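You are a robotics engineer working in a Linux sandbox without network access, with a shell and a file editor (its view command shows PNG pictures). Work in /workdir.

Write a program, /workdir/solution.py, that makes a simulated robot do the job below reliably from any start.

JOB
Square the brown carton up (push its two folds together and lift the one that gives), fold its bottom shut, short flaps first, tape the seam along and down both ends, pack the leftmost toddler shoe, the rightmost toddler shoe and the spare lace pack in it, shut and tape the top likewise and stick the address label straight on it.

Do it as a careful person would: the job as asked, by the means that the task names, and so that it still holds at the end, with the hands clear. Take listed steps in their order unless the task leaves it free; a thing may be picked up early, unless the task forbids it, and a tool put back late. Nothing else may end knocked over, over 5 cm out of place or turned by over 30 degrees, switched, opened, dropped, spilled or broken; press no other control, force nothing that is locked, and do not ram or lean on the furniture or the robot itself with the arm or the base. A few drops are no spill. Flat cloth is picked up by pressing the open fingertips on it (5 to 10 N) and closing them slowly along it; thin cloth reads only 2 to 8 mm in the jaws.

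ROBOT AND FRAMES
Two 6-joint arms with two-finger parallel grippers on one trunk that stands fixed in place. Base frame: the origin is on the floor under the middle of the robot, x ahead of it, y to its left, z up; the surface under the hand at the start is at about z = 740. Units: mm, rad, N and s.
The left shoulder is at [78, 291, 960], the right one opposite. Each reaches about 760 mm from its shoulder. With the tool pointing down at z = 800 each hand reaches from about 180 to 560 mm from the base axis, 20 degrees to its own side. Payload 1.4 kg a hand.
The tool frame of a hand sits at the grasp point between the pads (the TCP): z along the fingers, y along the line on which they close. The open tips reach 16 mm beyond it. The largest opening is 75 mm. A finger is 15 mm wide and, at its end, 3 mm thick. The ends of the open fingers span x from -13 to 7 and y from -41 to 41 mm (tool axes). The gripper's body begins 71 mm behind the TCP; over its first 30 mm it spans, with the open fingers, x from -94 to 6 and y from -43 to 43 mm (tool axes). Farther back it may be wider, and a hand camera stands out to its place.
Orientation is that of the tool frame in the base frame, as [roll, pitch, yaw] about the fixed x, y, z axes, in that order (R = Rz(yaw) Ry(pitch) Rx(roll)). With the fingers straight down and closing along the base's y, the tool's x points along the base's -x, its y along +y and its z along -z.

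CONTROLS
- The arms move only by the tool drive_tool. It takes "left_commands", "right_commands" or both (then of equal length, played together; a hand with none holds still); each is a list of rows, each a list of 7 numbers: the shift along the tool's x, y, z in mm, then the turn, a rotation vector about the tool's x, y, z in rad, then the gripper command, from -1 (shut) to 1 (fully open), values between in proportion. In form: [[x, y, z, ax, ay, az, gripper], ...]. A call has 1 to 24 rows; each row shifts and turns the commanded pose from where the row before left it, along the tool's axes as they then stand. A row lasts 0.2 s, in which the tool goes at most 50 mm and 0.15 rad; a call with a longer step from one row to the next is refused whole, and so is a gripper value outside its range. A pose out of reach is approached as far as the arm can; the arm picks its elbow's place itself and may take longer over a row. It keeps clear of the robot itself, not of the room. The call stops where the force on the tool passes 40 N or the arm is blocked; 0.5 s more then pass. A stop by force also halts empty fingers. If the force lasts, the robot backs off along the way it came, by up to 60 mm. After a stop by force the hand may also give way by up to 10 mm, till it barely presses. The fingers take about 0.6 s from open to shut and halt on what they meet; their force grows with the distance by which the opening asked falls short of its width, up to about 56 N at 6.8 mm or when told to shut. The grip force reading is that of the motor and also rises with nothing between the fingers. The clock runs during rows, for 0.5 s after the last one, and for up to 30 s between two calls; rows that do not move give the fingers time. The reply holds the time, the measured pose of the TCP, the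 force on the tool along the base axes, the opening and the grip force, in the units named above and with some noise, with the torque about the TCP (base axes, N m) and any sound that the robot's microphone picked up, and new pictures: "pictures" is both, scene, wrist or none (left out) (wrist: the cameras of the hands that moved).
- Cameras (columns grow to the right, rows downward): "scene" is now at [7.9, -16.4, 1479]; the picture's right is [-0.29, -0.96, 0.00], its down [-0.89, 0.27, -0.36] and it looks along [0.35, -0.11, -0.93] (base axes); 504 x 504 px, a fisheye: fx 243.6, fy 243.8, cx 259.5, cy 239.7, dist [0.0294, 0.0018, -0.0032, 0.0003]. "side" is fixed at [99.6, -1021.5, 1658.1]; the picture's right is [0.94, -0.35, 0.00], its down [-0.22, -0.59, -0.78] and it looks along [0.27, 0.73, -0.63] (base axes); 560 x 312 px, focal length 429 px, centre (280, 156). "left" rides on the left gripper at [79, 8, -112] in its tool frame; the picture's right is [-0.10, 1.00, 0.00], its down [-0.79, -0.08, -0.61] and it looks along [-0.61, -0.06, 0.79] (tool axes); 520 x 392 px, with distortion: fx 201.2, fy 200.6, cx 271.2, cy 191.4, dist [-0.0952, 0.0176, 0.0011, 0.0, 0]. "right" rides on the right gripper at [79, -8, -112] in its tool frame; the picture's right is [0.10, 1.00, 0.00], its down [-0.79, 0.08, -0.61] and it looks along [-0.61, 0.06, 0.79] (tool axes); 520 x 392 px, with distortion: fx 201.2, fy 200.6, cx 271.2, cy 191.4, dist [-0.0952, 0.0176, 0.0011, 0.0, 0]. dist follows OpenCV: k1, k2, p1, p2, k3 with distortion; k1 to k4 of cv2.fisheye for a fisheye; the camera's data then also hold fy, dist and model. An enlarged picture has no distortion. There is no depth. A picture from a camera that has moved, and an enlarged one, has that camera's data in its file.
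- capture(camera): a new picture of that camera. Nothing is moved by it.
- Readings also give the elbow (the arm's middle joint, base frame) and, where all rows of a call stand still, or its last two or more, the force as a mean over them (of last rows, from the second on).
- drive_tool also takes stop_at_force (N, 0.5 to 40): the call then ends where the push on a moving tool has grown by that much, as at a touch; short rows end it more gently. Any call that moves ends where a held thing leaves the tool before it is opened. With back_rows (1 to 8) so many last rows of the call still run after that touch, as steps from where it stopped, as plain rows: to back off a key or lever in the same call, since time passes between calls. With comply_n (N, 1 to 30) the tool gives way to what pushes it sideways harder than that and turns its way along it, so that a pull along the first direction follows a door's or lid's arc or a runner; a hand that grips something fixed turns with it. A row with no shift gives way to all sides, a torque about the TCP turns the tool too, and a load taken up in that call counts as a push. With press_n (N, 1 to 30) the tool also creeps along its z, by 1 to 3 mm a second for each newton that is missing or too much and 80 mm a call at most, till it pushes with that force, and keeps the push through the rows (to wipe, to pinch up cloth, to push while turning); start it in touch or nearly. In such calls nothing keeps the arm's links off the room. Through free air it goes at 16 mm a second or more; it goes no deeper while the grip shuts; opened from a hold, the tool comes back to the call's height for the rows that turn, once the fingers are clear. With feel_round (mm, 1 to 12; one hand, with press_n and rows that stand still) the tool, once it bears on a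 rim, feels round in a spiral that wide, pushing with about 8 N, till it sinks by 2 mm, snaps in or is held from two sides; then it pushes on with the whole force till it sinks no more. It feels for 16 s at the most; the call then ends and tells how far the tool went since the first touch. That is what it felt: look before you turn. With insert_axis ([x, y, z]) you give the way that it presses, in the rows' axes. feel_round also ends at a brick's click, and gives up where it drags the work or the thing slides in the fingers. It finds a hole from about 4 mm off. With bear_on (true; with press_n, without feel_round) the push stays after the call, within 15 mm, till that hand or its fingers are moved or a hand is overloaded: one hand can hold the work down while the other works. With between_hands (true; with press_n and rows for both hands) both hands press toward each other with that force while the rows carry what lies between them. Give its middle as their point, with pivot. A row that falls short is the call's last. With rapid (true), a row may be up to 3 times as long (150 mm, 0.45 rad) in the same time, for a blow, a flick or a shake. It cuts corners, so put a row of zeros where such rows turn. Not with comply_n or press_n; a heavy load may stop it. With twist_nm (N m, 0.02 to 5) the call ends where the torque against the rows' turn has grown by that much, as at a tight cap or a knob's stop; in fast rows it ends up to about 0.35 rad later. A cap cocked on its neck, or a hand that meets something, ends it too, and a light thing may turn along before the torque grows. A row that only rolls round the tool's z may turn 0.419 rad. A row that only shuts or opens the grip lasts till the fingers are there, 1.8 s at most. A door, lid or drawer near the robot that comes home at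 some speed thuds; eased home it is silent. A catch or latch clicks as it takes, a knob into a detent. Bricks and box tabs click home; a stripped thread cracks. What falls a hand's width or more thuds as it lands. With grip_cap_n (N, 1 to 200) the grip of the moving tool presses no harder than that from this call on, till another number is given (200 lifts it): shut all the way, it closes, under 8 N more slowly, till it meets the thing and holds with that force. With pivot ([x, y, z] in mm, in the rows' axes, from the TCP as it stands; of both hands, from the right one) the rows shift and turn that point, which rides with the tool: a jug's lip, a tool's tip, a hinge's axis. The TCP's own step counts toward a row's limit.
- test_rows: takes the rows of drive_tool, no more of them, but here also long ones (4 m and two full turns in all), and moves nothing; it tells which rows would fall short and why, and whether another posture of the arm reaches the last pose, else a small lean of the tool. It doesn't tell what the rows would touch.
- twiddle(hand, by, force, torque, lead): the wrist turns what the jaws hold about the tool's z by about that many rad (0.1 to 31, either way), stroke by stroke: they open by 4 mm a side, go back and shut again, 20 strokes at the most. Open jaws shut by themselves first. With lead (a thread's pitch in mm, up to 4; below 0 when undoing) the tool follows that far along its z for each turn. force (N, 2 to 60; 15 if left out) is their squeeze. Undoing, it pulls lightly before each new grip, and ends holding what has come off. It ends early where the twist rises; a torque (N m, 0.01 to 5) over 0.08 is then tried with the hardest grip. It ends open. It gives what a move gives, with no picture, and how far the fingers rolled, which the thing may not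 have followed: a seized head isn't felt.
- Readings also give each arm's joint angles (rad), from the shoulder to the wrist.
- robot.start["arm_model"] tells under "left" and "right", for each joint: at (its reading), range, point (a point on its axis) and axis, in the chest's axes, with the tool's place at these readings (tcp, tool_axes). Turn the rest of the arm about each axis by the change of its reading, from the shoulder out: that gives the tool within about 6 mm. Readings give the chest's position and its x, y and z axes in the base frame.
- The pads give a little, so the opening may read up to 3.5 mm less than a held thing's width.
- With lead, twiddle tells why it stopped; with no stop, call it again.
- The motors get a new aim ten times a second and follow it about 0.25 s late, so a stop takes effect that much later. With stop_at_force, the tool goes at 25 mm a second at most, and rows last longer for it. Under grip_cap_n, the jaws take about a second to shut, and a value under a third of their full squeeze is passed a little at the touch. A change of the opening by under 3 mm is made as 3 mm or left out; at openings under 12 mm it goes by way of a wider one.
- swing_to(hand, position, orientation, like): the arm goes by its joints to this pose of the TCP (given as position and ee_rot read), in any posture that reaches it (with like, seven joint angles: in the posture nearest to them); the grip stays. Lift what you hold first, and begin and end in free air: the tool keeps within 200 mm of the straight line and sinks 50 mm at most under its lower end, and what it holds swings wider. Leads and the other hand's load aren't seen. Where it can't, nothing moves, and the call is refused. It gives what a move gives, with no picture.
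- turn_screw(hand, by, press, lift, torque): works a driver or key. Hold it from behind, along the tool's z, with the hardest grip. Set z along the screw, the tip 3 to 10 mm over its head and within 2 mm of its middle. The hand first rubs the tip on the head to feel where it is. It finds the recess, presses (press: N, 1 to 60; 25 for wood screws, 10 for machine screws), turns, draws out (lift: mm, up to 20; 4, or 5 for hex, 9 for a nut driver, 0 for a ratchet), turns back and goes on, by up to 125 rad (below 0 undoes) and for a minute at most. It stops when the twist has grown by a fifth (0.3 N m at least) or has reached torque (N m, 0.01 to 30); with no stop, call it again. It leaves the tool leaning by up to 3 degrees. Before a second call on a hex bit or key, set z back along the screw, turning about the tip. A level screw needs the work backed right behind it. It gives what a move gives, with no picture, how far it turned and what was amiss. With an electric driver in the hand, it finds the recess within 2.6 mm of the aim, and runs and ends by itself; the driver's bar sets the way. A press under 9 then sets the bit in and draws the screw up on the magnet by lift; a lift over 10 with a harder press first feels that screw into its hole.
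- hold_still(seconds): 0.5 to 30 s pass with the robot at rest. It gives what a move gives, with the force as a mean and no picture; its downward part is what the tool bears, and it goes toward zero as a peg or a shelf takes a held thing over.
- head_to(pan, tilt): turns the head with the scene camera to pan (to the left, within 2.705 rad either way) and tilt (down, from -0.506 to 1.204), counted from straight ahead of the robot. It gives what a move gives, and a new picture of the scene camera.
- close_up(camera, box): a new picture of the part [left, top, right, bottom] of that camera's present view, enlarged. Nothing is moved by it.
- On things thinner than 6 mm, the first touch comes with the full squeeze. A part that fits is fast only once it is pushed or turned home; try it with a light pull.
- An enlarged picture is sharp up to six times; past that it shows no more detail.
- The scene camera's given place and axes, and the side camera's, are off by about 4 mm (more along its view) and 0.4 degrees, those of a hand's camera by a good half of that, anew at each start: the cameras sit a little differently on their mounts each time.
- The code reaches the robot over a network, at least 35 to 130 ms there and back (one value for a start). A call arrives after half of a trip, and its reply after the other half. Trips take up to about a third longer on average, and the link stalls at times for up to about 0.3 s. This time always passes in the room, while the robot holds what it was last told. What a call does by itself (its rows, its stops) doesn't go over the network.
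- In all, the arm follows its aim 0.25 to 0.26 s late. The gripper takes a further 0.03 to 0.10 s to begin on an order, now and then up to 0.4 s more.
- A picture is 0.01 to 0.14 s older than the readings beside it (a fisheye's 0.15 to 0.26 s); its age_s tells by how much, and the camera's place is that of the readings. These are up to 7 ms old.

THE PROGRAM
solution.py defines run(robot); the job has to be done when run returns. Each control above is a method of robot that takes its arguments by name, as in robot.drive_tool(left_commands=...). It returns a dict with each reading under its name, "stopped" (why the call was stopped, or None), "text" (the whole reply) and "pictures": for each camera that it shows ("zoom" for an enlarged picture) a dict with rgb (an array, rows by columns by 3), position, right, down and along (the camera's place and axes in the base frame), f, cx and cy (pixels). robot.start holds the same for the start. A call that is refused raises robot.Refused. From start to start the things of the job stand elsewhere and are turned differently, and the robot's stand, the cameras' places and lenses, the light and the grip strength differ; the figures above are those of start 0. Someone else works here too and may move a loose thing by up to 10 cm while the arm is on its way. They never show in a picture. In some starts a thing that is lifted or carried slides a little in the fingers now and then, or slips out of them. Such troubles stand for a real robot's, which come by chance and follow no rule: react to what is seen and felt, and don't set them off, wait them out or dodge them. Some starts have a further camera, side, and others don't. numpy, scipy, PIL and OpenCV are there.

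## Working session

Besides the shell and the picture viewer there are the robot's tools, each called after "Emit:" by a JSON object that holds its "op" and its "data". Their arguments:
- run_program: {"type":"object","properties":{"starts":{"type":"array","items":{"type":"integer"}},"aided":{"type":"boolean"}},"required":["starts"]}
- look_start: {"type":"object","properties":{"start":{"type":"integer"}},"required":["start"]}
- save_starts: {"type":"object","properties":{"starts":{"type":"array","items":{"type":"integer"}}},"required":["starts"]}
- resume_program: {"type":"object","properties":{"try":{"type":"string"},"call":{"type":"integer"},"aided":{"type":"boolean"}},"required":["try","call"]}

Start 0 reads:
time: 0.0
left_position: [295.7, 157.4, 1003.6]
left_ee_rot: [3.136, 0.005, 3.14]
left_ft_force: [-0.6, 0.4, -0.2]
left_ft_torque: [-0.01, 0.02, -0.04]
left_grip_width: 75.0
left_finger_force: 0.1
left_joint angles: [0.475, 0.162, 0.0, 1.555, 1.422, 1.578, 0.473]
left_elbow: [116.0, 271.2, 1221.1]
right_position: [294.5, -157.9, 976.3]
right_ee_rot: [3.133, 0.003, 3.14]
right_ft_force: [0.5, 0.2, -0.6]
right_ft_torque: [0.01, 0.02, 0.02]
right_grip_width: 75.0
right_finger_force: 0.0
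right_joint angles: [0.468, 0.147, 0.0, 1.681, 1.307, 1.566, 0.469]
right_elbow: [112.1, -273.2, 1221.0]
chest position: [-0.0, -0.1, 960.0]
chest axes: [[1.0, -0.0001, 0.0], [0.0001, 1.0, 0.0], [0.0, 0.0, 1.0]]
head pan, tilt: [-0.295, 1.201]
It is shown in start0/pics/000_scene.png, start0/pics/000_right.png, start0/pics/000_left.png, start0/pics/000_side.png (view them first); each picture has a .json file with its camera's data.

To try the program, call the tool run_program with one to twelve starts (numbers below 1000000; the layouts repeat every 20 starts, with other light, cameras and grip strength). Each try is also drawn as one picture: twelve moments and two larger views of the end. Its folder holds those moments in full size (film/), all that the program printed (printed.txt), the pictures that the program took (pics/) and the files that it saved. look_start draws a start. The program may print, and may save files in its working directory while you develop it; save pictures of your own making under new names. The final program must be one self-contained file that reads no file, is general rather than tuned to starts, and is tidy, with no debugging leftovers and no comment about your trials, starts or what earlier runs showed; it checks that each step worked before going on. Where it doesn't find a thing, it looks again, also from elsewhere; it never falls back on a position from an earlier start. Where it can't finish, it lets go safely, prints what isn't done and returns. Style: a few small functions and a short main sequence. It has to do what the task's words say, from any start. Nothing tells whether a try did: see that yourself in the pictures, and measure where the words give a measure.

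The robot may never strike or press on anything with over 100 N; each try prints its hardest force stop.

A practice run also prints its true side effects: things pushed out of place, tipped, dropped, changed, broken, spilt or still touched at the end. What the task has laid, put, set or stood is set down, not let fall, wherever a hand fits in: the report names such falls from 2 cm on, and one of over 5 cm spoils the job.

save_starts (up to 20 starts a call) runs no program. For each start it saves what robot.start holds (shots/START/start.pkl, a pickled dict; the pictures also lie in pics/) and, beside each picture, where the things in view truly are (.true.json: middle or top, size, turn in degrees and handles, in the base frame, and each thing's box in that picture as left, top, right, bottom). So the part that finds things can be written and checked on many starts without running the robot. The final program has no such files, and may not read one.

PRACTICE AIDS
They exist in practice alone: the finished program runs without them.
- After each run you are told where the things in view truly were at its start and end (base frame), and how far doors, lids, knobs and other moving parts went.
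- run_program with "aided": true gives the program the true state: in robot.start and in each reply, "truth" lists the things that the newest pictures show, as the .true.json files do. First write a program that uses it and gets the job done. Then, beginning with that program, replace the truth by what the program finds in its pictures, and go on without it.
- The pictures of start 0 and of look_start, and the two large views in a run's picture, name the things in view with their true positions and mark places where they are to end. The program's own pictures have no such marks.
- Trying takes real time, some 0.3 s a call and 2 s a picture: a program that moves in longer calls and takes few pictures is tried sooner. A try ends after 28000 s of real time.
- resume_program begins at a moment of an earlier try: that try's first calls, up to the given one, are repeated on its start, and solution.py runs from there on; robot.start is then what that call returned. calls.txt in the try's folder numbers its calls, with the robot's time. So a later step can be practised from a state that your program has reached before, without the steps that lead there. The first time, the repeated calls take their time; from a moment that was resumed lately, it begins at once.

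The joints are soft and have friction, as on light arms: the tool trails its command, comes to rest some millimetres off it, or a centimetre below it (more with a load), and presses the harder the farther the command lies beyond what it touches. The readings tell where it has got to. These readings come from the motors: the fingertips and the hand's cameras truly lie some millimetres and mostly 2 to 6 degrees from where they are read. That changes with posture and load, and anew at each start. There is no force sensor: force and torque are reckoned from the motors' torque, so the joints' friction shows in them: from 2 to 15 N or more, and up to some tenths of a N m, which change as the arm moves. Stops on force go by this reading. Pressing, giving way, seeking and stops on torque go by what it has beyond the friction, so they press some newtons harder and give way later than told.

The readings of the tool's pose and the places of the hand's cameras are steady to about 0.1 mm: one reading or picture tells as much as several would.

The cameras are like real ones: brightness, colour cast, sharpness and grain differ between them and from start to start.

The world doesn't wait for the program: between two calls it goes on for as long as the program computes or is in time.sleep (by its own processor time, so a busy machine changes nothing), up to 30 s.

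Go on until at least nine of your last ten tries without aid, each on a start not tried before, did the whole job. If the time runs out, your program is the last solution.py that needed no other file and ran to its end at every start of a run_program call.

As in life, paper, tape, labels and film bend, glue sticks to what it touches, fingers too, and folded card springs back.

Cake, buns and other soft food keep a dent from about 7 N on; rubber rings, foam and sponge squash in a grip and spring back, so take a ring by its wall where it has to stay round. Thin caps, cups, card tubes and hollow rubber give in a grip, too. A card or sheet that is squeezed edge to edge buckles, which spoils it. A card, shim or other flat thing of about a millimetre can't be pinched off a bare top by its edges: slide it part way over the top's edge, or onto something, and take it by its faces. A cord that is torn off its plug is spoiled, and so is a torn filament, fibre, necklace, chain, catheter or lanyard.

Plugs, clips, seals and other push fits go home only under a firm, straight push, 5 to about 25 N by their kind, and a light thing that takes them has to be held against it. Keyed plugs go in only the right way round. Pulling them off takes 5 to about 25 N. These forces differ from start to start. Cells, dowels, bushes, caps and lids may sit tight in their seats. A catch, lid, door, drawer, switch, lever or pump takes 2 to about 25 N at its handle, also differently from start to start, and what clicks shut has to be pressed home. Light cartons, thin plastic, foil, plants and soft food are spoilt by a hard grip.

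```bash
cd /workdir; ls -la; find . -type f | head -50; cat start0/pics/*.json; nproc; free -g; python3 -c "import numpy, scipy, cv2, PIL; print(numpy.__version__, scipy.__version__, cv2.__version__, PIL.__version__)"
```

```text
total 16
drwxr-xr-x  4 agent agent 4096 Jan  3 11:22 .
drwxr-xr-x 22 root  root  4096 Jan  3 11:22 ..
drwxr-xr-x  2 agent agent 4096 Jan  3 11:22 pics
drwxr-xr-x  3 agent agent 4096 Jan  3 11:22 start0
./start0/pics/000_scene.png
./start0/pics/000_left.json
./start0/pics/000_left.png
./start0/pics/000_scene.json
./start0/pics/000_right.png
./start0/pics/000_side.json
./start0/pics/000_right.json
./start0/pics/000_side.png
{"position": [216.0, 164.4, 1115.2], "right": [0.1004, 0.995, 0.0056], "down": [0.7838, -0.0826, 0.6156], "along": [0.613, -0.0574, -0.7881], "f": 201.2, "cx": 271.2, "cy": 191.4, "fy": 200.6, "dist": [-0.0952, 0.0176, 0.0011, 0.0, 0], "model": "radial", "age_s": 0.039}{"position": [214.1, -166.5, 1088.4], "right": [-0.0965, 0.9953, 0.0076], "down": [0.7851, 0.0714, 0.6153], "along": [0.6119, 0.0654, -0.7883], "f": 201.2, "cx": 271.2, "cy": 191.4, "fy": 200.6, "dist": [-0.0952, 0.0176, 0.0011, 0.0, 0], "model": "radial", "age_s": 0.034}{"position": [7.9, -16.4, 1479.0], "right": [-0.2915, -0.9566, 0.0], "down": [-0.8916, 0.2717, -0.3624], "along": [0.3466, -0.1056, -0.932], "f": 243.6, "cx": 259.5, "cy": 239.7, "fy": 243.8, "dist": [0.0294, 0.0018, -0.0032, 0.0003], "model": "fisheye", "age_s": 0.208}{"position": [99.6, -1021.5, 1658.1], "right": [0.9352, -0.3542, 0.0], "down": [-0.2236, -0.5904, -0.7755], "along": [0.2747, 0.7252, -0.6313], "f": 428.6, "cx": 280.0, "cy": 156.0, "age_s": 0.101}2
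               total        used        free      shared  buff/cache   available
Mem:               3           0           3           0           0           3
Swap:              0           0           0
2.3.5 1.16.1 4.12.0 12.3.0
```

View /workdir/start0/pics/000_scene.png

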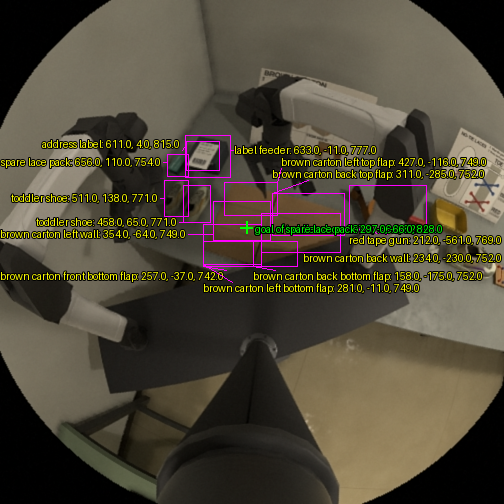

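View /workdir/start0/pics/000_right.png

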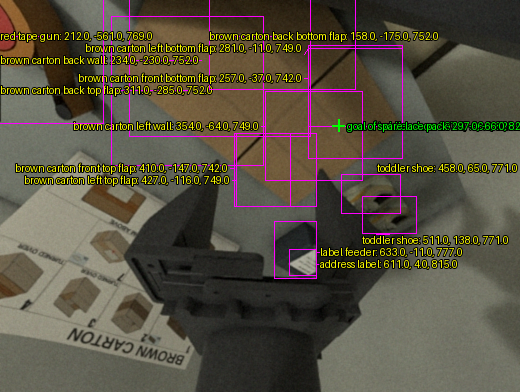

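View /workdir/start0/pics/000_left.png

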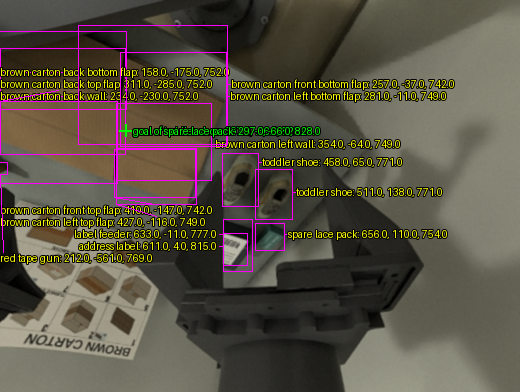

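View /workdir/start0/pics/000_side.png

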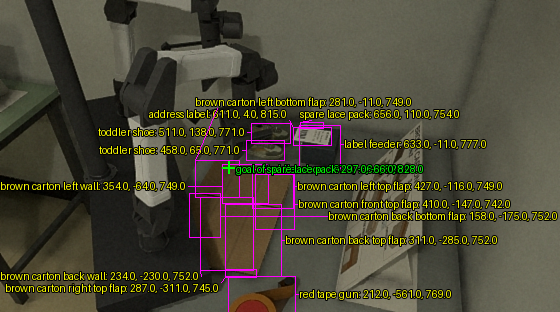

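Emit:
{"op": "save_starts", "data": {"starts": [0,1,2,3,4,5,6,7,8,9,10,11,12,13,14,15,16,17,18,19]}}

```text
shots/0: start.pkl, pics/000_scene.true.json, pics/000_right.true.json, pics/000_left.true.json, pics/000_side.true.json
shots/1: start.pkl, pics/000_scene.true.json, pics/000_right.true.json, pics/000_left.true.json, pics/000_side.true.json
shots/2: start.pkl, pics/000_scene.true.json, pics/000_right.true.json, pics/000_left.true.json, pics/000_side.true.json
shots/3: start.pkl, pics/000_scene.true.json, pics/000_right.true.json, pics/000_left.true.json, pics/000_side.true.json
shots/4: start.pkl, pics/000_scene.true.json, pics/000_right.true.json, pics/000_left.true.json, pics/000_side.true.json
shots/5: start.pkl, pics/000_scene.true.json, pics/000_right.true.json, pics/000_left.true.json, pics/000_side.true.json
shots/6: start.pkl, pics/000_scene.true.json, pics/000_right.true.json, pics/000_left.true.json, pics/000_side.true.json
shots/7: start.pkl, pics/000_scene.true.json, pics/000_right.true.json, pics/000_left.true.json, pics/000_side.true.json
shots/8: start.pkl, pics/000_scene.true.json, pics/000_right.true.json, pics/000_left.true.json, pics/000_side.true.json
shots/9: start.pkl, pics/000_scene.true.json, pics/000_right.true.json, pics/000_left.true.json, pics/000_side.true.json
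shots/10: start.pkl, pics/000_scene.true.json, pics/000_right.true.json, pics/000_left.true.json, pics/000_side.true.json
shots/11: start.pkl, pics/000_scene.true.json, pics/000_right.true.json, pics/000_left.true.json, pics/000_side.true.json
shots/12: start.pkl, pics/000_scene.true.json, pics/000_right.true.json, pics/000_left.true.json, pics/000_side.true.json
shots/13: start.pkl, pics/000_scene.true.json, pics/000_right.true.json, pics/000_left.true.json, pics/000_side.true.json
shots/14: start.pkl, pics/000_scene.true.json, pics/000_right.true.json, pics/000_left.true.json, pics/000_side.true.json
shots/15: start.pkl, pics/000_scene.true.json, pics/000_right.true.json, pics/000_left.true.json, pics/000_side.true.json
shots/16: start.pkl, pics/000_scene.true.json, pics/000_right.true.json, pics/000_left.true.json, pics/000_side.true.json
shots/17: start.pkl, pics/000_scene.true.json, pics/000_right.true.json, pics/000_left.true.json, pics/000_side.true.json
shots/18: start.pkl, pics/000_scene.true.json, pics/000_right.true.json, pics/000_left.true.json, pics/000_side.true.json
shots/19: start.pkl, pics/000_scene.true.json, pics/000_right.true.json, pics/000_left.true.json, pics/000_side.true.json
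```

```bash
cd /workdir; ls shots/0 shots/0/pics; cat shots/0/pics/000_scene.true.json; echo; python3 -c "
import pickle
s=pickle.load(open('shots/0/start.pkl','rb'))
for k,v in s.items():
    if k=='pictures':
        for c,p in v.items(): print(c,{a:(b.shape if a=='rgb' else b) for a,b in p.items()})
    else: print(k,':',v)
"
```

```text
shots/0:
pics
start.pkl

shots/0/pics:
000_left.json
000_left.png
000_left.true.json
000_right.json
000_right.png
000_right.true.json
000_scene.json
000_scene.png
000_scene.true.json
000_side.json
000_side.png
000_side.true.json
{"time_s": 0.0, "things": [{"name": "toddler shoe", "centre": [511.0, 138.0, 771.0], "size": [54.0, 143.0, 63.0], "yaw": -123.0, "tilt": 0, "foot_top_z": [740.0, 803.0], "box": [164, 180, 188, 216]}, {"name": "brown carton inside", "top": [297.0, -66.0, 828.0], "size": [228.0, 158.0], "yaw": -126.0}, {"name": "toddler shoe", "centre": [458.0, 65.0, 771.0], "size": [54.0, 143.0, 63.0], "yaw": -129.0, "tilt": 0, "foot_top_z": [740.0, 803.0], "box": [183, 185, 210, 222]}, {"name": "spare lace pack", "centre": [656.0, 110.0, 754.0], "size": [75.0, 45.0, 28.0], "yaw": -42.0, "tilt": 0, "foot_top_z": [740.0, 768.0], "box": [167, 154, 188, 176]}, {"name": "address label", "centre": [611.0, 4.0, 815.0], "size": [76.0, 114.0, 0.0], "yaw": -126.0, "tilt": 0, "foot_top_z": [814.0, 816.0], "box": [186, 141, 219, 170]}, {"name": "brown carton back wall", "centre": [234.0, -230.0, 752.0], "moves": "turns", "axis": [-0.81, 0.58, 0.0], "pivot": [164.0, -328.0, 750.0], "now": 178.0, "shut_open": [90.0, 0.0], "box": [261, 213, 340, 252]}, {"name": "brown carton left wall", "centre": [354.0, -64.0, 749.0], "moves": "turns", "axis": [-0.81, 0.58, 0.0], "pivot": [304.0, -133.0, 750.0], "now": 2.0, "shut_open": [90.0, 0.0], "box":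 [213, 201, 270, 240]}, {"name": "brown carton back top flap", "centre": [311.0, -285.0, 752.0], "handles": [[339.0, -305.0, 752.0]], "moves": "turns", "axis": [0.58, 0.81, 0.0], "pivot": [276.0, -260.0, 752.0], "now": 0.0, "shut_open": [90.0, 0.0], "box": [272, 193, 344, 235]}, {"name": "brown carton front top flap", "centre": [410.0, -147.0, 742.0], "handles": [[438.0, -167.0, 742.0]], "moves": "turns", "axis": [-0.58, -0.81, 0.0], "pivot": [375.0, -122.0, 742.0], "now": 0.0, "shut_open": [90.0, 0.0]}, {"name": "brown carton back bottom flap", "centre": [158.0, -175.0, 752.0], "handles": [[107.0, -187.0, 752.0]], "moves": "turns", "axis": [-0.58, -0.81, 0.0], "pivot": [193.0, -201.0, 752.0], "now": 0.0, "shut_open": [90.0, 0.0], "box": [253, 241, 297, 266]}, {"name": "brown carton left top flap", "centre": [427.0, -116.0, 749.0], "handles": [[455.0, -136.0, 749.0]], "moves": "turns", "axis": [0.58, 0.81, -0.03], "pivot": [392.0, -91.0, 749.0], "now": 0.0, "shut_open": [90.0, 0.0], "box": [224, 182, 277, 215]}, {"name": "brown carton front bottom flap", "centre": [257.0, -37.0, 742.0], "handles": [[252.0, 15.0, 742.0]], "moves": "turns", "axis": [0.58, 0.81, 0.0], "pivot": [292.0, -63.0, 742.0], "now": 0.0, "shut_open": [90.0, 0.0], "box": [203, 241, 261, 266]}, {"name": "brown carton left bottom flap", "centre": [281.0, -11.0, 749.0], "handles": [[237.0, -13.0, 750.0]], "moves": "turns", "axis": [-0.58, -0.81, 0.03], "pivot": [316.0, -36.0, 749.0], "now": 0.0, "shut_open": [90.0, 0.0], "box": [203, 224, 261, 264]}, {"name": "brown carton right top flap", "centre": [287.0, -311.0, 745.0], "handles": [[315.0, -331.0, 745.0]], "moves": "turns", "axis": [-0.58, -0.81, 0.03], "pivot": [252.0, -286.0, 745.0], "now": -0.0, "shut_open": [90.0, 0.0]}, {"name": "label feeder", "centre":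 [633.0, -11.0, 777.0], "size": [120.0, 118.0, 75.0], "yaw": -126.0, "tilt": 0, "foot_top_z": [740.0, 815.0], "box": [185, 135, 230, 177]}, {"name": "red tape gun", "centre": [212.0, -561.0, 769.0], "size": [307.0, 125.0, 58.0], "yaw": 54.0, "tilt": 0, "foot_top_z": [740.0, 798.0], "handles": [[172.0, -647.0, 769.0]], "box": [349, 185, 426, 229]}]}
stopped : None
text : time: 0.0
left_position: [295.7, 157.4, 1003.6]
left_ee_rot: [3.136, 0.005, 3.14]
left_ft_force: [-0.6, 0.4, -0.2]
left_ft_torque: [-0.01, 0.02, -0.04]
left_grip_width: 75.0
left_finger_force: 0.1
left_joint angles: [0.475, 0.162, 0.0, 1.555, 1.422, 1.578, 0.473]
left_elbow: [116.0, 271.2, 1221.1]
right_position: [294.5, -157.9, 976.3]
right_ee_rot: [3.133, 0.003, 3.14]
right_ft_force: [0.5, 0.2, -0.6]
right_ft_torque: [0.01, 0.02, 0.02]
right_grip_width: 75.0
right_finger_force: 0.0
right_joint angles: [0.468, 0.147, 0.0, 1.681, 1.307, 1.566, 0.469]
right_elbow: [112.1, -273.2, 1221.0]
chest position: [-0.0, -0.1, 960.0]
chest axes: [[1.0, -0.0001, 0.0], [0.0001, 1.0, 0.0], [0.0, 0.0, 1.0]]
head pan, tilt: [-0.295, 1.201]
time : 0.0
left_position : [295.7, 157.4, 1003.6]
left_ee_rot : [3.136, 0.005, 3.14]
left_ft_force : [-0.6, 0.4, -0.2]
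left_ft_torque : [-0.01, 0.02, -0.04]
left_grip_width : 75.0
left_finger_force : 0.1
left_joint angles : [0.475, 0.162, 0.0, 1.555, 1.422, 1.578, 0.473]
left_elbow : [116.0, 271.2, 1221.1]
right_position : [294.5, -157.9, 976.3]
right_ee_rot : [3.133, 0.003, 3.14]
right_ft_force : [0.5, 0.2, -0.6]
right_ft_torque : [0.01, 0.02, 0.02]
right_grip_width : 75.0
right_finger_force : 0.0
right_joint angles : [0.468, 0.147, 0.0, 1.681, 1.307, 1.566, 0.469]
right_elbow : [112.1, -273.2, 1221.0]
chest position : [-0.0, -0.1, 960.0]
chest axes : [[1.0, -0.0001, 0.0], [0.0001, 1.0, 0.0], [0.0, 0.0, 1.0]]
head pan, tilt : [-0.295, 1.201]
scene {'position': array([   7.9,  -16.4, 1479. ]), 'right': array([-0.2915, -0.9566,  0.    ]), 'down': array([-0.8916,  0.2717, -0.3624]), 'along': array([ 0.3466, -0.1056, -0.932 ]), 'f': 243.6, 'cx': 259.5, 'cy': 239.7, 'fy': 243.8, 'dist': array([ 0.0294,  0.0018, -0.0032,  0.0003]), 'model': 'fisheye', 'age_s': 0.208, 'rgb': (504, 504, 3)}
right {'position': array([ 214.1, -166.5, 1088.4]), 'right': array([-0.0965,  0.9953,  0.0076]), 'down': array([0.7851, 0.0714, 0.6153]), 'along': array([ 0.6119,  0.0654, -0.7883]), 'f': 201.2, 'cx': 271.2, 'cy': 191.4, 'fy': 200.6, 'dist': array([-0.0952,  0.0176,  0.0011,  0.    ,  0.    ]), 'model': 'radial', 'age_s': 0.034, 'rgb': (392, 520, 3)}
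left {'position': array([ 216. ,  164.4, 1115.2]), 'right': array([0.1004, 0.995 , 0.0056]), 'down': array([ 0.7838, -0.0826,  0.6156]), 'along': array([ 0.613 , -0.0574, -0.7881]), 'f': 201.2, 'cx': 271.2, 'cy': 191.4, 'fy': 200.6, 'dist': array([-0.0952,  0.0176,  0.0011,  0.    ,  0.    ]), 'model': 'radial', 'age_s': 0.039, 'rgb': (392, 520, 3)}
side {'position': array([   99.6, -1021.5,  1658.1]), 'right': array([ 0.9352, -0.3542,  0.    ]), 'down': array([-0.2236, -0.5904, -0.7755]), 'along': array([ 0.2747,  0.7252, -0.6313]), 'f': 428.6, 'cx': 280.0, 'cy': 156.0, 'age_s': 0.101, 'rgb': (312, 560, 3)}
arm_model : {'left': {'at': [0.47525, 0.16162, 0.0, 1.55579, 1.42227, 1.57795, 0.47264], 'range': [[-2.58309, 3.01942], [-1.53589, 2.05949], [0.0, 0.0], [0.03491, 3.05433], [-1.53589, 1.53589], [0.03491, 3.10669], [-2.05949, 2.05949]], 'point': [[60.0, 300.0, -40.9], [77.8, 290.8, 0.0], [77.8, 290.8, 0.0], [115.6, 271.4, 260.6], [338.9, 156.5, 284.1], [374.1, 138.4, 210.2], [339.2, 156.6, 174.8]], 'axis': [[0.0, 0.0, -1.0], [0.4575, 0.8892, 0.0], [0.0, 0.0, 0.0], [0.4575, 0.8892, 0.0], [0.4575, 0.8892, 0.0], [0.8892, -0.4575, 0.0019], [-0.005, -0.0055, 1.0]], 'slides': [False, False, False, False, False, False, False], 'tcp': [295.8, 157.5, 43.6], 'tool_axes': [[-1.0, 0.0025, -0.0049], [0.0025, 1.0, 0.0055], [0.005, 0.0055, -1.0]]}, 'right': {'at': [0.46845, 0.14713, 0.0, 1.6811, 1.30655, 1.56486, 0.46932], 'range': [[-2.58309, 3.01942], [-1.53589, 2.05949], [0.0, 0.0], [0.03491, 3.05433], [-1.53589, 1.53589], [0.03491, 3.10669], [-2.05949, 2.05949]], 'point': [[60.0, -300.0, -40.9], [77.8, -290.9, 0.0], [77.8, -290.9, 0.0], [112.4, -273.5, 261.1], [337.4, -159.6, 256.8], [373.1, -141.6, 183.1], [338.0, -159.1, 147.5]], 'axis': [[0.0, 0.0, 1.0], [-0.4515, 0.8923, 0.0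], [0.0, 0.0, 0.0], [-0.4515, 0.8923, 0.0], [-0.4515, 0.8923, 0.0], [-0.8923, -0.4514, -0.0068], [0.0034, 0.0083, -1.0]], 'slides': [False, False, False, False, False, False, False], 'tcp': [294.4, -158.0, 16.4], 'tool_axes': [[-1.0, 0.0009, -0.0034], [0.0008, 1.0, 0.0083], [0.0034, 0.0083, -1.0]]}}
```

```bash
cd /workdir; mkdir -p tools v; cat > tools/mont.py <<'E'
import sys
from PIL import Image, ImageDraw
def mont(files,out,cols=4,scale=1.0,labels=None):
    ims=[Image.open(f).convert('RGB') if isinstance(f,str) else Image.fromarray(f) for f in files]
    ims=[i.resize((int(i.width*scale),int(i.height*scale)),Image.LANCZOS) for i in ims]
    w=max(i.width for i in ims);h=max(i.height for i in ims)
    rows=(len(ims)+cols-1)//cols
    M=Image.new('RGB',(w*cols,h*rows))
    d=ImageDraw.Draw(M)
    for k,i in enumerate(ims):
        M.paste(i,((k%cols)*w,(k//cols)*h))
        lab=labels[k] if labels else (files[k][-28:] if isinstance(files[k],str) else str(k))
        d.text(((k%cols)*w+3,(k//cols)*h+3),lab,fill=(255,255,0))
    M.save(out)
if __name__=='__main__':
    mont(sys.argv[4:],sys.argv[1],int(sys.argv[2]),float(sys.argv[3]))
E
python3 tools/mont.py v/a.png 2 1.6 shots/0/pics/000_scene.png shots/0/pics/000_right.png shots/0/pics/000_left.png shots/0/pics/000_side.png
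python3 tools/mont.py v/b.png 4 0.9 $(for i in $(seq 0 11); do echo shots/$i/pics/000_scene.png; done)
python3 - <<'E'
import json,glob,pickle
for i in range(20):
    T={}
    for f in glob.glob(f'shots/{i}/pics/*.true.json'):
        for t in json.load(open(f))['things']:
            T[(t['name'],tuple(t.get('centre',t.get('top'))))]=t
    s=pickle.load(open(f'shots/{i}/start.pkl','rb'))
    print('---',i,s['left_position'],s['right_position'],s['head pan, tilt'])
    for (n,c),t in sorted(T.items()):
        if 'flap' in n: continue
        print('  ',n,c,t.get('size'),t.get('yaw'),t.get('now',''),t.get('pivot',''))
E
```

```text
--- 0 [295.7, 157.4, 1003.6] [294.5, -157.9, 976.3] [-0.295, 1.201]
   address label (611.0, 4.0, 815.0) [76.0, 114.0, 0.0] -126.0  
   brown carton back wall (234.0, -230.0, 752.0) None None 178.0 [164.0, -328.0, 750.0]
   brown carton inside (297.0, -66.0, 828.0) [228.0, 158.0] -126.0  
   brown carton left wall (354.0, -64.0, 749.0) None None 2.0 [304.0, -133.0, 750.0]
   label feeder (633.0, -11.0, 777.0) [120.0, 118.0, 75.0] -126.0  
   red tape gun (212.0, -561.0, 769.0) [307.0, 125.0, 58.0] 54.0  
   spare lace pack (656.0, 110.0, 754.0) [75.0, 45.0, 28.0] -42.0  
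   toddler shoe (458.0, 65.0, 771.0) [54.0, 143.0, 63.0] -129.0  
   toddler shoe (511.0, 138.0, 771.0) [54.0, 143.0, 63.0] -123.0  
--- 1 [297.9, 152.8, 976.2] [287.5, -166.6, 1017.1] [0.44, 1.159]
   address label (738.0, 28.0, 815.0) [76.0, 114.0, 0.0] -142.0  
   brown carton back wall (331.0, -243.0, 752.0) None None 178.0 [229.0, -307.0, 750.0]
   brown carton inside (451.0, -115.0, 828.0) [228.0, 158.0] -148.0  
   brown carton left wall (505.0, -134.0, 749.0) None None 2.0 [433.0, -179.0, 750.0]
   red tape gun (324.0, -558.0, 769.0) [307.0, 125.0, 58.0] 39.0  
   spare lace pack (519.0, 246.0, 754.0) [75.0, 45.0, 28.0] -28.0  
   toddler shoe (548.0, 36.0, 771.0) [54.0, 143.0, 63.0] -142.0  
   toddler shoe (593.0, 121.0, 771.0) [54.0, 143.0, 63.0] -120.0  
--- 2 [273.3, 16.6, 977.6] [345.9, -321.5, 976.9] [0.316, 1.004]
   address label (584.0, -180.0, 815.0) [76.0, 114.0, 0.0] -143.0  
   brown carton back wall (155.0, -294.0, 752.0) None None 178.0 [59.0, -367.0, 750.0]
   brown carton inside (263.0, -156.0, 828.0) [228.0, 158.0] -143.0  
   brown carton left wall (318.0, -170.0, 749.0) None None 2.0 [250.0, -221.0, 750.0]
   carton leaflet (482.0, -583.0, 873.0) [420.0, 193.0, 265.0] -143.0  
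   label feeder (599.0, -201.0, 777.0) [120.0, 118.0, 75.0] -143.0  
   red tape gun (37.0, -604.0, 769.0) [307.0, 125.0, 58.0] 37.0  
   spare lace pack (412.0, 104.0, 754.0) [75.0, 45.0, 28.0] 46.0  
   toddler shoe (455.0, -77.0, 771.0) [54.0, 143.0, 63.0] -146.0  
   toddler shoe (526.0, -23.0, 771.0) [54.0, 143.0, 63.0] -140.0  
--- 3 [330.3, 217.2, 976.0] [263.5, -74.6, 1016.6] [-0.279, 1.145]
   address label (673.0, 30.0, 815.0) [76.0, 114.0, 0.0] -102.0  
   brown carton (405.0, -44.0, 742.0) [240.0, 101.0, 4.0] -102.0  
   brown carton back wall (370.0, -210.0, 752.0) None None 178.0 [344.0, -327.0, 750.0]
   brown carton inside (362.0, -34.0, 828.0) [228.0, 158.0] -102.0  
   brown carton left wall (413.0, -9.0, 749.0) None None 2.0 [395.0, -92.0, 750.0]
   brown carton right wall (362.0, -244.0, 745.0) None None 2.0 [380.0, -161.0, 743.0]
   spare lace pack (434.0, 261.0, 754.0) [75.0, 45.0, 28.0] -31.0  
   toddler shoe (501.0, 129.0, 771.0) [54.0, 143.0, 63.0] -113.0  
   toddler shoe (570.0, 231.0, 771.0) [54.0, 143.0, 63.0] -128.0  
--- 4 [315.6, 113.1, 978.0] [347.3, -250.6, 975.7] [0.471, 0.878]
   address label (675.0, -147.0, 815.0) [76.0, 114.0, 0.0] -145.0  
   brown carton back wall (241.0, -239.0, 752.0) None None 178.0 [142.0, -307.0, 750.0]
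   brown carton inside (355.0, -106.0, 828.0) [228.0, 158.0] -145.0  
   brown carton left wall (409.0, -123.0, 749.0) None None 2.0 [339.0, -171.0, 750.0]
   carton leaflet (553.0, -544.0, 873.0) [420.0, 193.0, 265.0] -145.0  
   label feeder (689.0, -168.0, 777.0) [120.0, 118.0, 75.0] -145.0  
   red tape gun (107.0, -543.0, 769.0) [307.0, 125.0, 58.0] 35.0  
   spare lace pack (563.0, 138.0, 754.0) [75.0, 45.0, 28.0] -80.0  
   toddler shoe (551.0, -38.0, 771.0) [54.0, 143.0, 63.0] -148.0  
   toddler shoe (625.0, 13.0, 771.0) [54.0, 143.0, 63.0] -142.0  
--- 5 [273.8, 6.7, 977.4] [291.0, -265.2, 975.6] [-0.555, 1.201]
   address label (605.0, -194.0, 815.0) [76.0, 114.0, 0.0] -139.0  
   brown carton back wall (183.0, -331.0, 752.0) None None 178.0 [92.0, -410.0, 750.0]
   brown carton inside (283.0, -187.0, 828.0) [228.0, 158.0] -139.0  
   brown carton left wall (339.0, -198.0, 749.0) None None 2.0 [275.0, -253.0, 750.0]
   carton leaflet (527.0, -602.0, 873.0) [420.0, 193.0, 265.0] -139.0  
   label feeder (622.0, -214.0, 777.0) [120.0, 118.0, 75.0] -139.0  
   spare lace pack (561.0, 63.0, 754.0) [75.0, 45.0, 28.0] -48.0  
   toddler shoe (471.0, -98.0, 771.0) [54.0, 143.0, 63.0] -142.0  
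   toddler shoe (539.0, -40.0, 771.0) [54.0, 143.0, 63.0] -136.0  
--- 6 [311.8, 119.7, 976.4] [318.2, -227.1, 1014.5] [0.044, 1.175]
   address label (614.0, -145.0, 815.0) [76.0, 114.0, 0.0] -96.0  
   brown carton (331.0, -134.0, 742.0) [240.0, 101.0, 4.0] -107.0  
   brown carton back wall (282.0, -297.0, 752.0) None None 178.0 [248.0, -412.0, 750.0]
   brown carton inside (288.0, -121.0, 828.0) [228.0, 158.0] -107.0  
   brown carton left wall (341.0, -100.0, 749.0) None None 2.0 [317.0, -182.0, 750.0]
   carton leaflet (556.0, -511.0, 873.0) [420.0, 193.0, 265.0] -145.0  
   label feeder (640.0, -147.0, 777.0) [120.0, 118.0, 75.0] -96.0  
   spare lace pack (477.0, 171.0, 754.0) [75.0, 45.0, 28.0] 84.0  
   toddler shoe (472.0, 11.0, 771.0) [54.0, 143.0, 63.0] -118.0  
   toddler shoe (585.0, 53.0, 771.0) [54.0, 143.0, 63.0] -135.0  
--- 7 [261.0, 86.9, 1019.6] [308.9, -135.5, 979.1] [0.082, 1.201]
   address label (669.0, -86.0, 815.0) [76.0, 114.0, 0.0] -135.0  
   brown carton back wall (260.0, -259.0, 752.0) None None 178.0 [176.0, -344.0, 750.0]
   brown carton inside (347.0, -106.0, 828.0) [228.0, 158.0] -135.0  
   brown carton left wall (404.0, -112.0, 749.0) None None 2.0 [344.0, -173.0, 750.0]
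   label feeder (687.0, -104.0, 777.0) [120.0, 118.0, 75.0] -135.0  
   spare lace pack (679.0, 78.0, 754.0) [75.0, 45.0, 28.0] 140.0  
   toddler shoe (527.0, -2.0, 771.0) [54.0, 143.0, 63.0] -138.0  
   toddler shoe (590.0, 62.0, 771.0) [54.0, 143.0, 63.0] -132.0  
--- 8 [304.4, 385.9, 975.0] [296.4, -259.3, 976.3] [-0.077, 1.201]
   address label (647.0, -244.0, 815.0) [76.0, 114.0, 0.0] -149.0  
   brown carton back wall (208.0, -313.0, 752.0) None None 178.0 [106.0, -375.0, 750.0]
   brown carton inside (330.0, -186.0, 828.0) [228.0, 158.0] -149.0  
   brown carton left wall (383.0, -206.0, 749.0) None None 2.0 [311.0, -250.0, 750.0]
   carton leaflet (504.0, -634.0, 873.0) [420.0, 193.0, 265.0] -149.0  
   label feeder (660.0, -266.0, 777.0) [120.0, 118.0, 75.0] -149.0  
   red tape gun (59.0, -609.0, 769.0) [307.0, 125.0, 58.0] 31.0  
   spare lace pack (454.0, -3.0, 754.0) [75.0, 45.0, 28.0] -85.0  
   toddler shoe (529.0, -128.0, 771.0) [54.0, 143.0, 63.0] -152.0  
   toddler shoe (606.0, -82.0, 771.0) [54.0, 143.0, 63.0] -146.0  
--- 9 [280.9, 433.8, 975.5] [277.4, -185.7, 1030.0] [-0.681, 0.918]
   address label (711.0, -232.0, 815.0) [76.0, 114.0, 0.0] -180.0  
   brown carton (352.0, -83.0, 742.0) [240.0, 101.0, 4.0] -142.0  
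   brown carton back wall (219.0, -188.0, 752.0) None None 178.0 [125.0, -263.0, 750.0]
   brown carton inside (324.0, -48.0, 828.0) [228.0, 158.0] -142.0  
   brown carton left wall (379.0, -61.0, 749.0) None None 2.0 [313.0, -114.0, 750.0]
   red tape gun (248.0, -510.0, 769.0) [307.0, 125.0, 58.0] 21.0  
   spare lace pack (580.0, 84.0, 754.0) [75.0, 45.0, 28.0] -132.0  
   toddler shoe (583.0, -84.0, 771.0) [54.0, 143.0, 63.0] -173.0  
   toddler shoe (691.0, -25.0, 771.0) [54.0, 143.0, 63.0] -150.0  
--- 10 [319.6, 230.4, 975.8] [266.9, -50.3, 977.1] [0.648, 0.843]
   address label (642.0, 90.0, 815.0) [76.0, 114.0, 0.0] -144.0  
   brown carton (375.0, -5.0, 742.0) [240.0, 101.0, 4.0] -102.0  
   brown carton back wall (339.0, -171.0, 752.0) None None 178.0 [313.0, -289.0, 750.0]
   brown carton inside (331.0, 4.0, 828.0) [228.0, 158.0] -102.0  
   brown carton left wall (382.0, 29.0, 749.0) None None 2.0 [364.0, -54.0, 750.0]
   label feeder (657.0, 69.0, 777.0) [120.0, 118.0, 75.0] -144.0  
   red tape gun (353.0, -396.0, 769.0) [307.0, 125.0, 58.0] 38.0  
   spare lace pack (444.0, 300.0, 754.0) [75.0, 45.0, 28.0] -126.0  
   toddler shoe (498.0, 157.0, 771.0) [54.0, 143.0, 63.0] -126.0  
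   toddler shoe (574.0, 270.0, 771.0) [54.0, 143.0, 63.0] -112.0  
--- 11 [295.2, 410.2, 1003.4] [284.1, -175.0, 1009.5] [-0.077, 1.012]
   address label (661.0, -199.0, 815.0) [76.0, 114.0, 0.0] -147.0  
   brown carton (367.0, -188.0, 742.0) [240.0, 101.0, 4.0] -147.0  
   brown carton back wall (225.0, -280.0, 752.0) None None 178.0 [124.0, -346.0, 750.0]
   brown carton inside (343.0, -150.0, 828.0) [228.0, 158.0] -147.0  
   brown carton left wall (397.0, -168.0, 749.0) None None 2.0 [326.0, -215.0, 750.0]
   spare lace pack (526.0, 75.0, 754.0) [75.0, 45.0, 28.0] -131.0  
   toddler shoe (541.0, -87.0, 771.0) [54.0, 143.0, 63.0] -150.0  
   toddler shoe (616.0, -38.0, 771.0) [54.0, 143.0, 63.0] -144.0  
--- 12 [311.2, 116.1, 976.9] [361.4, -206.0, 976.4] [-0.436, 0.646]
   address label (765.0, -127.0, 815.0) [76.0, 114.0, 0.0] -135.0  
   brown carton back wall (354.0, -243.0, 752.0) None None 178.0 [252.0, -305.0, 750.0]
   brown carton inside (477.0, -117.0, 828.0) [228.0, 158.0] -149.0  
   brown carton left wall (530.0, -137.0, 749.0) None None 2.0 [457.0, -181.0, 750.0]
   carton leaflet (622.0, -501.0, 873.0) [420.0, 193.0, 265.0] -150.0  
   red tape gun (231.0, -458.0, 769.0) [307.0, 125.0, 58.0] 11.0  
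   spare lace pack (623.0, 146.0, 754.0) [75.0, 45.0, 28.0] -81.0  
   toddler shoe (647.0, -16.0, 771.0) [54.0, 143.0, 63.0] -147.0  
   toddler shoe (754.0, 61.0, 771.0) [54.0, 143.0, 63.0] -154.0  
--- 13 [324.3, 321.3, 976.1] [271.7, -4.0, 977.7] [0.038, 1.101]
   address label (562.0, 134.0, 815.0) [76.0, 114.0, 0.0] -97.0  
   brown carton (396.0, 23.0, 742.0) [240.0, 101.0, 4.0] -75.0  
   brown carton back wall (440.0, -142.0, 752.0) None None 178.0 [471.0, -258.0, 750.0]
   brown carton inside (353.0, 11.0, 828.0) [228.0, 158.0] -75.0  
   brown carton left wall (387.0, 57.0, 749.0) None None 2.0 [409.0, -26.0, 750.0]
   label feeder (588.0, 131.0, 777.0) [120.0, 118.0, 75.0] -97.0  
   spare lace pack (221.0, 252.0, 754.0) [75.0, 45.0, 28.0] 59.0  
   toddler shoe (344.0, 223.0, 771.0) [54.0, 143.0, 63.0] -93.0  
   toddler shoe (363.0, 347.0, 771.0) [54.0, 143.0, 63.0] -113.0  
--- 14 [284.0, 175.4, 1016.4] [268.3, -53.4, 976.5] [0.508, 1.201]
   address label (638.0, 111.0, 815.0) [76.0, 114.0, 0.0] -89.0  
   brown carton back wall (377.0, -194.0, 752.0) None None 178.0 [364.0, -313.0, 750.0]
   brown carton inside (351.0, -20.0, 828.0) [228.0, 158.0] -96.0  
   brown carton left wall (399.0, 10.0, 749.0) None None 2.0 [390.0, -75.0, 750.0]
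   spare lace pack (309.0, 202.0, 754.0) [75.0, 45.0, 28.0] -87.0  
   toddler shoe (419.0, 314.0, 771.0) [54.0, 143.0, 63.0] -83.0  
   toddler shoe (484.0, 159.0, 771.0) [54.0, 143.0, 63.0] -104.0  
--- 15 [251.6, 474.9, 975.4] [262.5, -75.0, 976.3] [0.49, 1.011]
   address label (691.0, -72.0, 815.0) [76.0, 114.0, 0.0] -101.0  
   brown carton (366.0, -46.0, 742.0) [240.0, 101.0, 4.0] -110.0  
   brown carton back wall (308.0, -206.0, 752.0) None None 178.0 [267.0, -318.0, 750.0]
   brown carton inside (324.0, -31.0, 828.0) [228.0, 158.0] -110.0  
   brown carton left wall (378.0, -13.0, 749.0) None None 2.0 [349.0, -93.0, 750.0]
   spare lace pack (460.0, 154.0, 754.0) [75.0, 45.0, 28.0] -67.0  
   toddler shoe (578.0, 85.0, 771.0) [54.0, 143.0, 63.0] -137.0  
   toddler shoe (592.0, 221.0, 771.0) [54.0, 143.0, 63.0] -146.0  
--- 16 [256.7, 98.9, 1021.9] [291.2, -163.0, 976.6] [-0.023, 0.997]
   address label (669.0, -21.0, 815.0) [76.0, 114.0, 0.0] -131.0  
   brown carton back wall (347.0, -265.0, 752.0) None None 178.0 [309.0, -378.0, 750.0]
   brown carton inside (360.0, -90.0, 828.0) [228.0, 158.0] -109.0  
   brown carton left wall (413.0, -71.0, 749.0) None None 2.0 [386.0, -151.0, 750.0]
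   carton leaflet (621.0, -360.0, 873.0) [420.0, 193.0, 265.0] -130.0  
   red tape gun (196.0, -548.0, 769.0) [307.0, 125.0, 58.0] 38.0  
   spare lace pack (369.0, 140.0, 754.0) [75.0, 45.0, 28.0] 39.0  
   toddler shoe (468.0, 67.0, 771.0) [54.0, 143.0, 63.0] -128.0  
   toddler shoe (535.0, 156.0, 771.0) [54.0, 143.0, 63.0] -134.0  
--- 17 [291.4, 162.1, 1031.2] [314.5, -106.6, 977.0] [0.204, 1.201]
   address label (692.0, 143.0, 815.0) [76.0, 114.0, 0.0] -103.0  
   brown carton back wall (431.0, -216.0, 752.0) None None 178.0 [403.0, -332.0, 750.0]
   brown carton inside (427.0, -40.0, 828.0) [228.0, 158.0] -103.0  
   brown carton left wall (479.0, -16.0, 749.0) None None 2.0 [459.0, -99.0, 750.0]
   brown carton right wall (423.0, -250.0, 745.0) None None 2.0 [442.0, -167.0, 743.0]
   spare lace pack (382.0, 179.0, 754.0) [75.0, 45.0, 28.0] -106.0  
   toddler shoe (527.0, 142.0, 771.0) [54.0, 143.0, 63.0] -106.0  
   toddler shoe (548.0, 229.0, 771.0) [54.0, 143.0, 63.0] -100.0  
--- 18 [301.6, 253.8, 1029.5] [268.7, -40.8, 977.3] [0.4, 0.988]
   address label (642.0, 225.0, 815.0) [76.0, 114.0, 0.0] -120.0  
   brown carton (369.0, 12.0, 742.0) [240.0, 101.0, 4.0] -80.0  
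   brown carton back wall (397.0, -156.0, 752.0) None None 178.0 [417.0, -274.0, 750.0]
   brown carton inside (325.0, 4.0, 828.0) [228.0, 158.0] -80.0  
   brown carton left wall (363.0, 46.0, 749.0) None None 2.0 [377.0, -38.0, 750.0]
   label feeder (665.0, 212.0, 777.0) [120.0, 118.0, 75.0] -120.0  
   spare lace pack (360.0, 388.0, 754.0) [75.0, 45.0, 28.0] -94.0  
   toddler shoe (450.0, 218.0, 771.0) [54.0, 143.0, 63.0] -104.0  
   toddler shoe (492.0, 310.0, 771.0) [54.0, 143.0, 63.0] -106.0  
--- 19 [326.4, 222.1, 976.5] [313.1, -116.3, 976.7] [0.267, 1.201]
   address label (729.0, 63.0, 815.0) [76.0, 114.0, 0.0] -98.0  
   brown carton back wall (394.0, -201.0, 752.0) None None 178.0 [335.0, -305.0, 750.0]
   brown carton inside (439.0, -31.0, 828.0) [228.0, 158.0] -120.0  
   brown carton left wall (496.0, -23.0, 749.0) None None 2.0 [454.0, -97.0, 750.0]
   brown carton right wall (377.0, -232.0, 745.0) None None 2.0 [419.0, -157.0, 743.0]
   spare lace pack (371.0, 143.0, 754.0) [75.0, 45.0, 28.0] -107.0  
   toddler shoe (498.0, 277.0, 771.0) [54.0, 143.0, 63.0] -106.0  
   toddler shoe (561.0, 121.0, 771.0) [54.0, 143.0, 63.0] -113.0  
```

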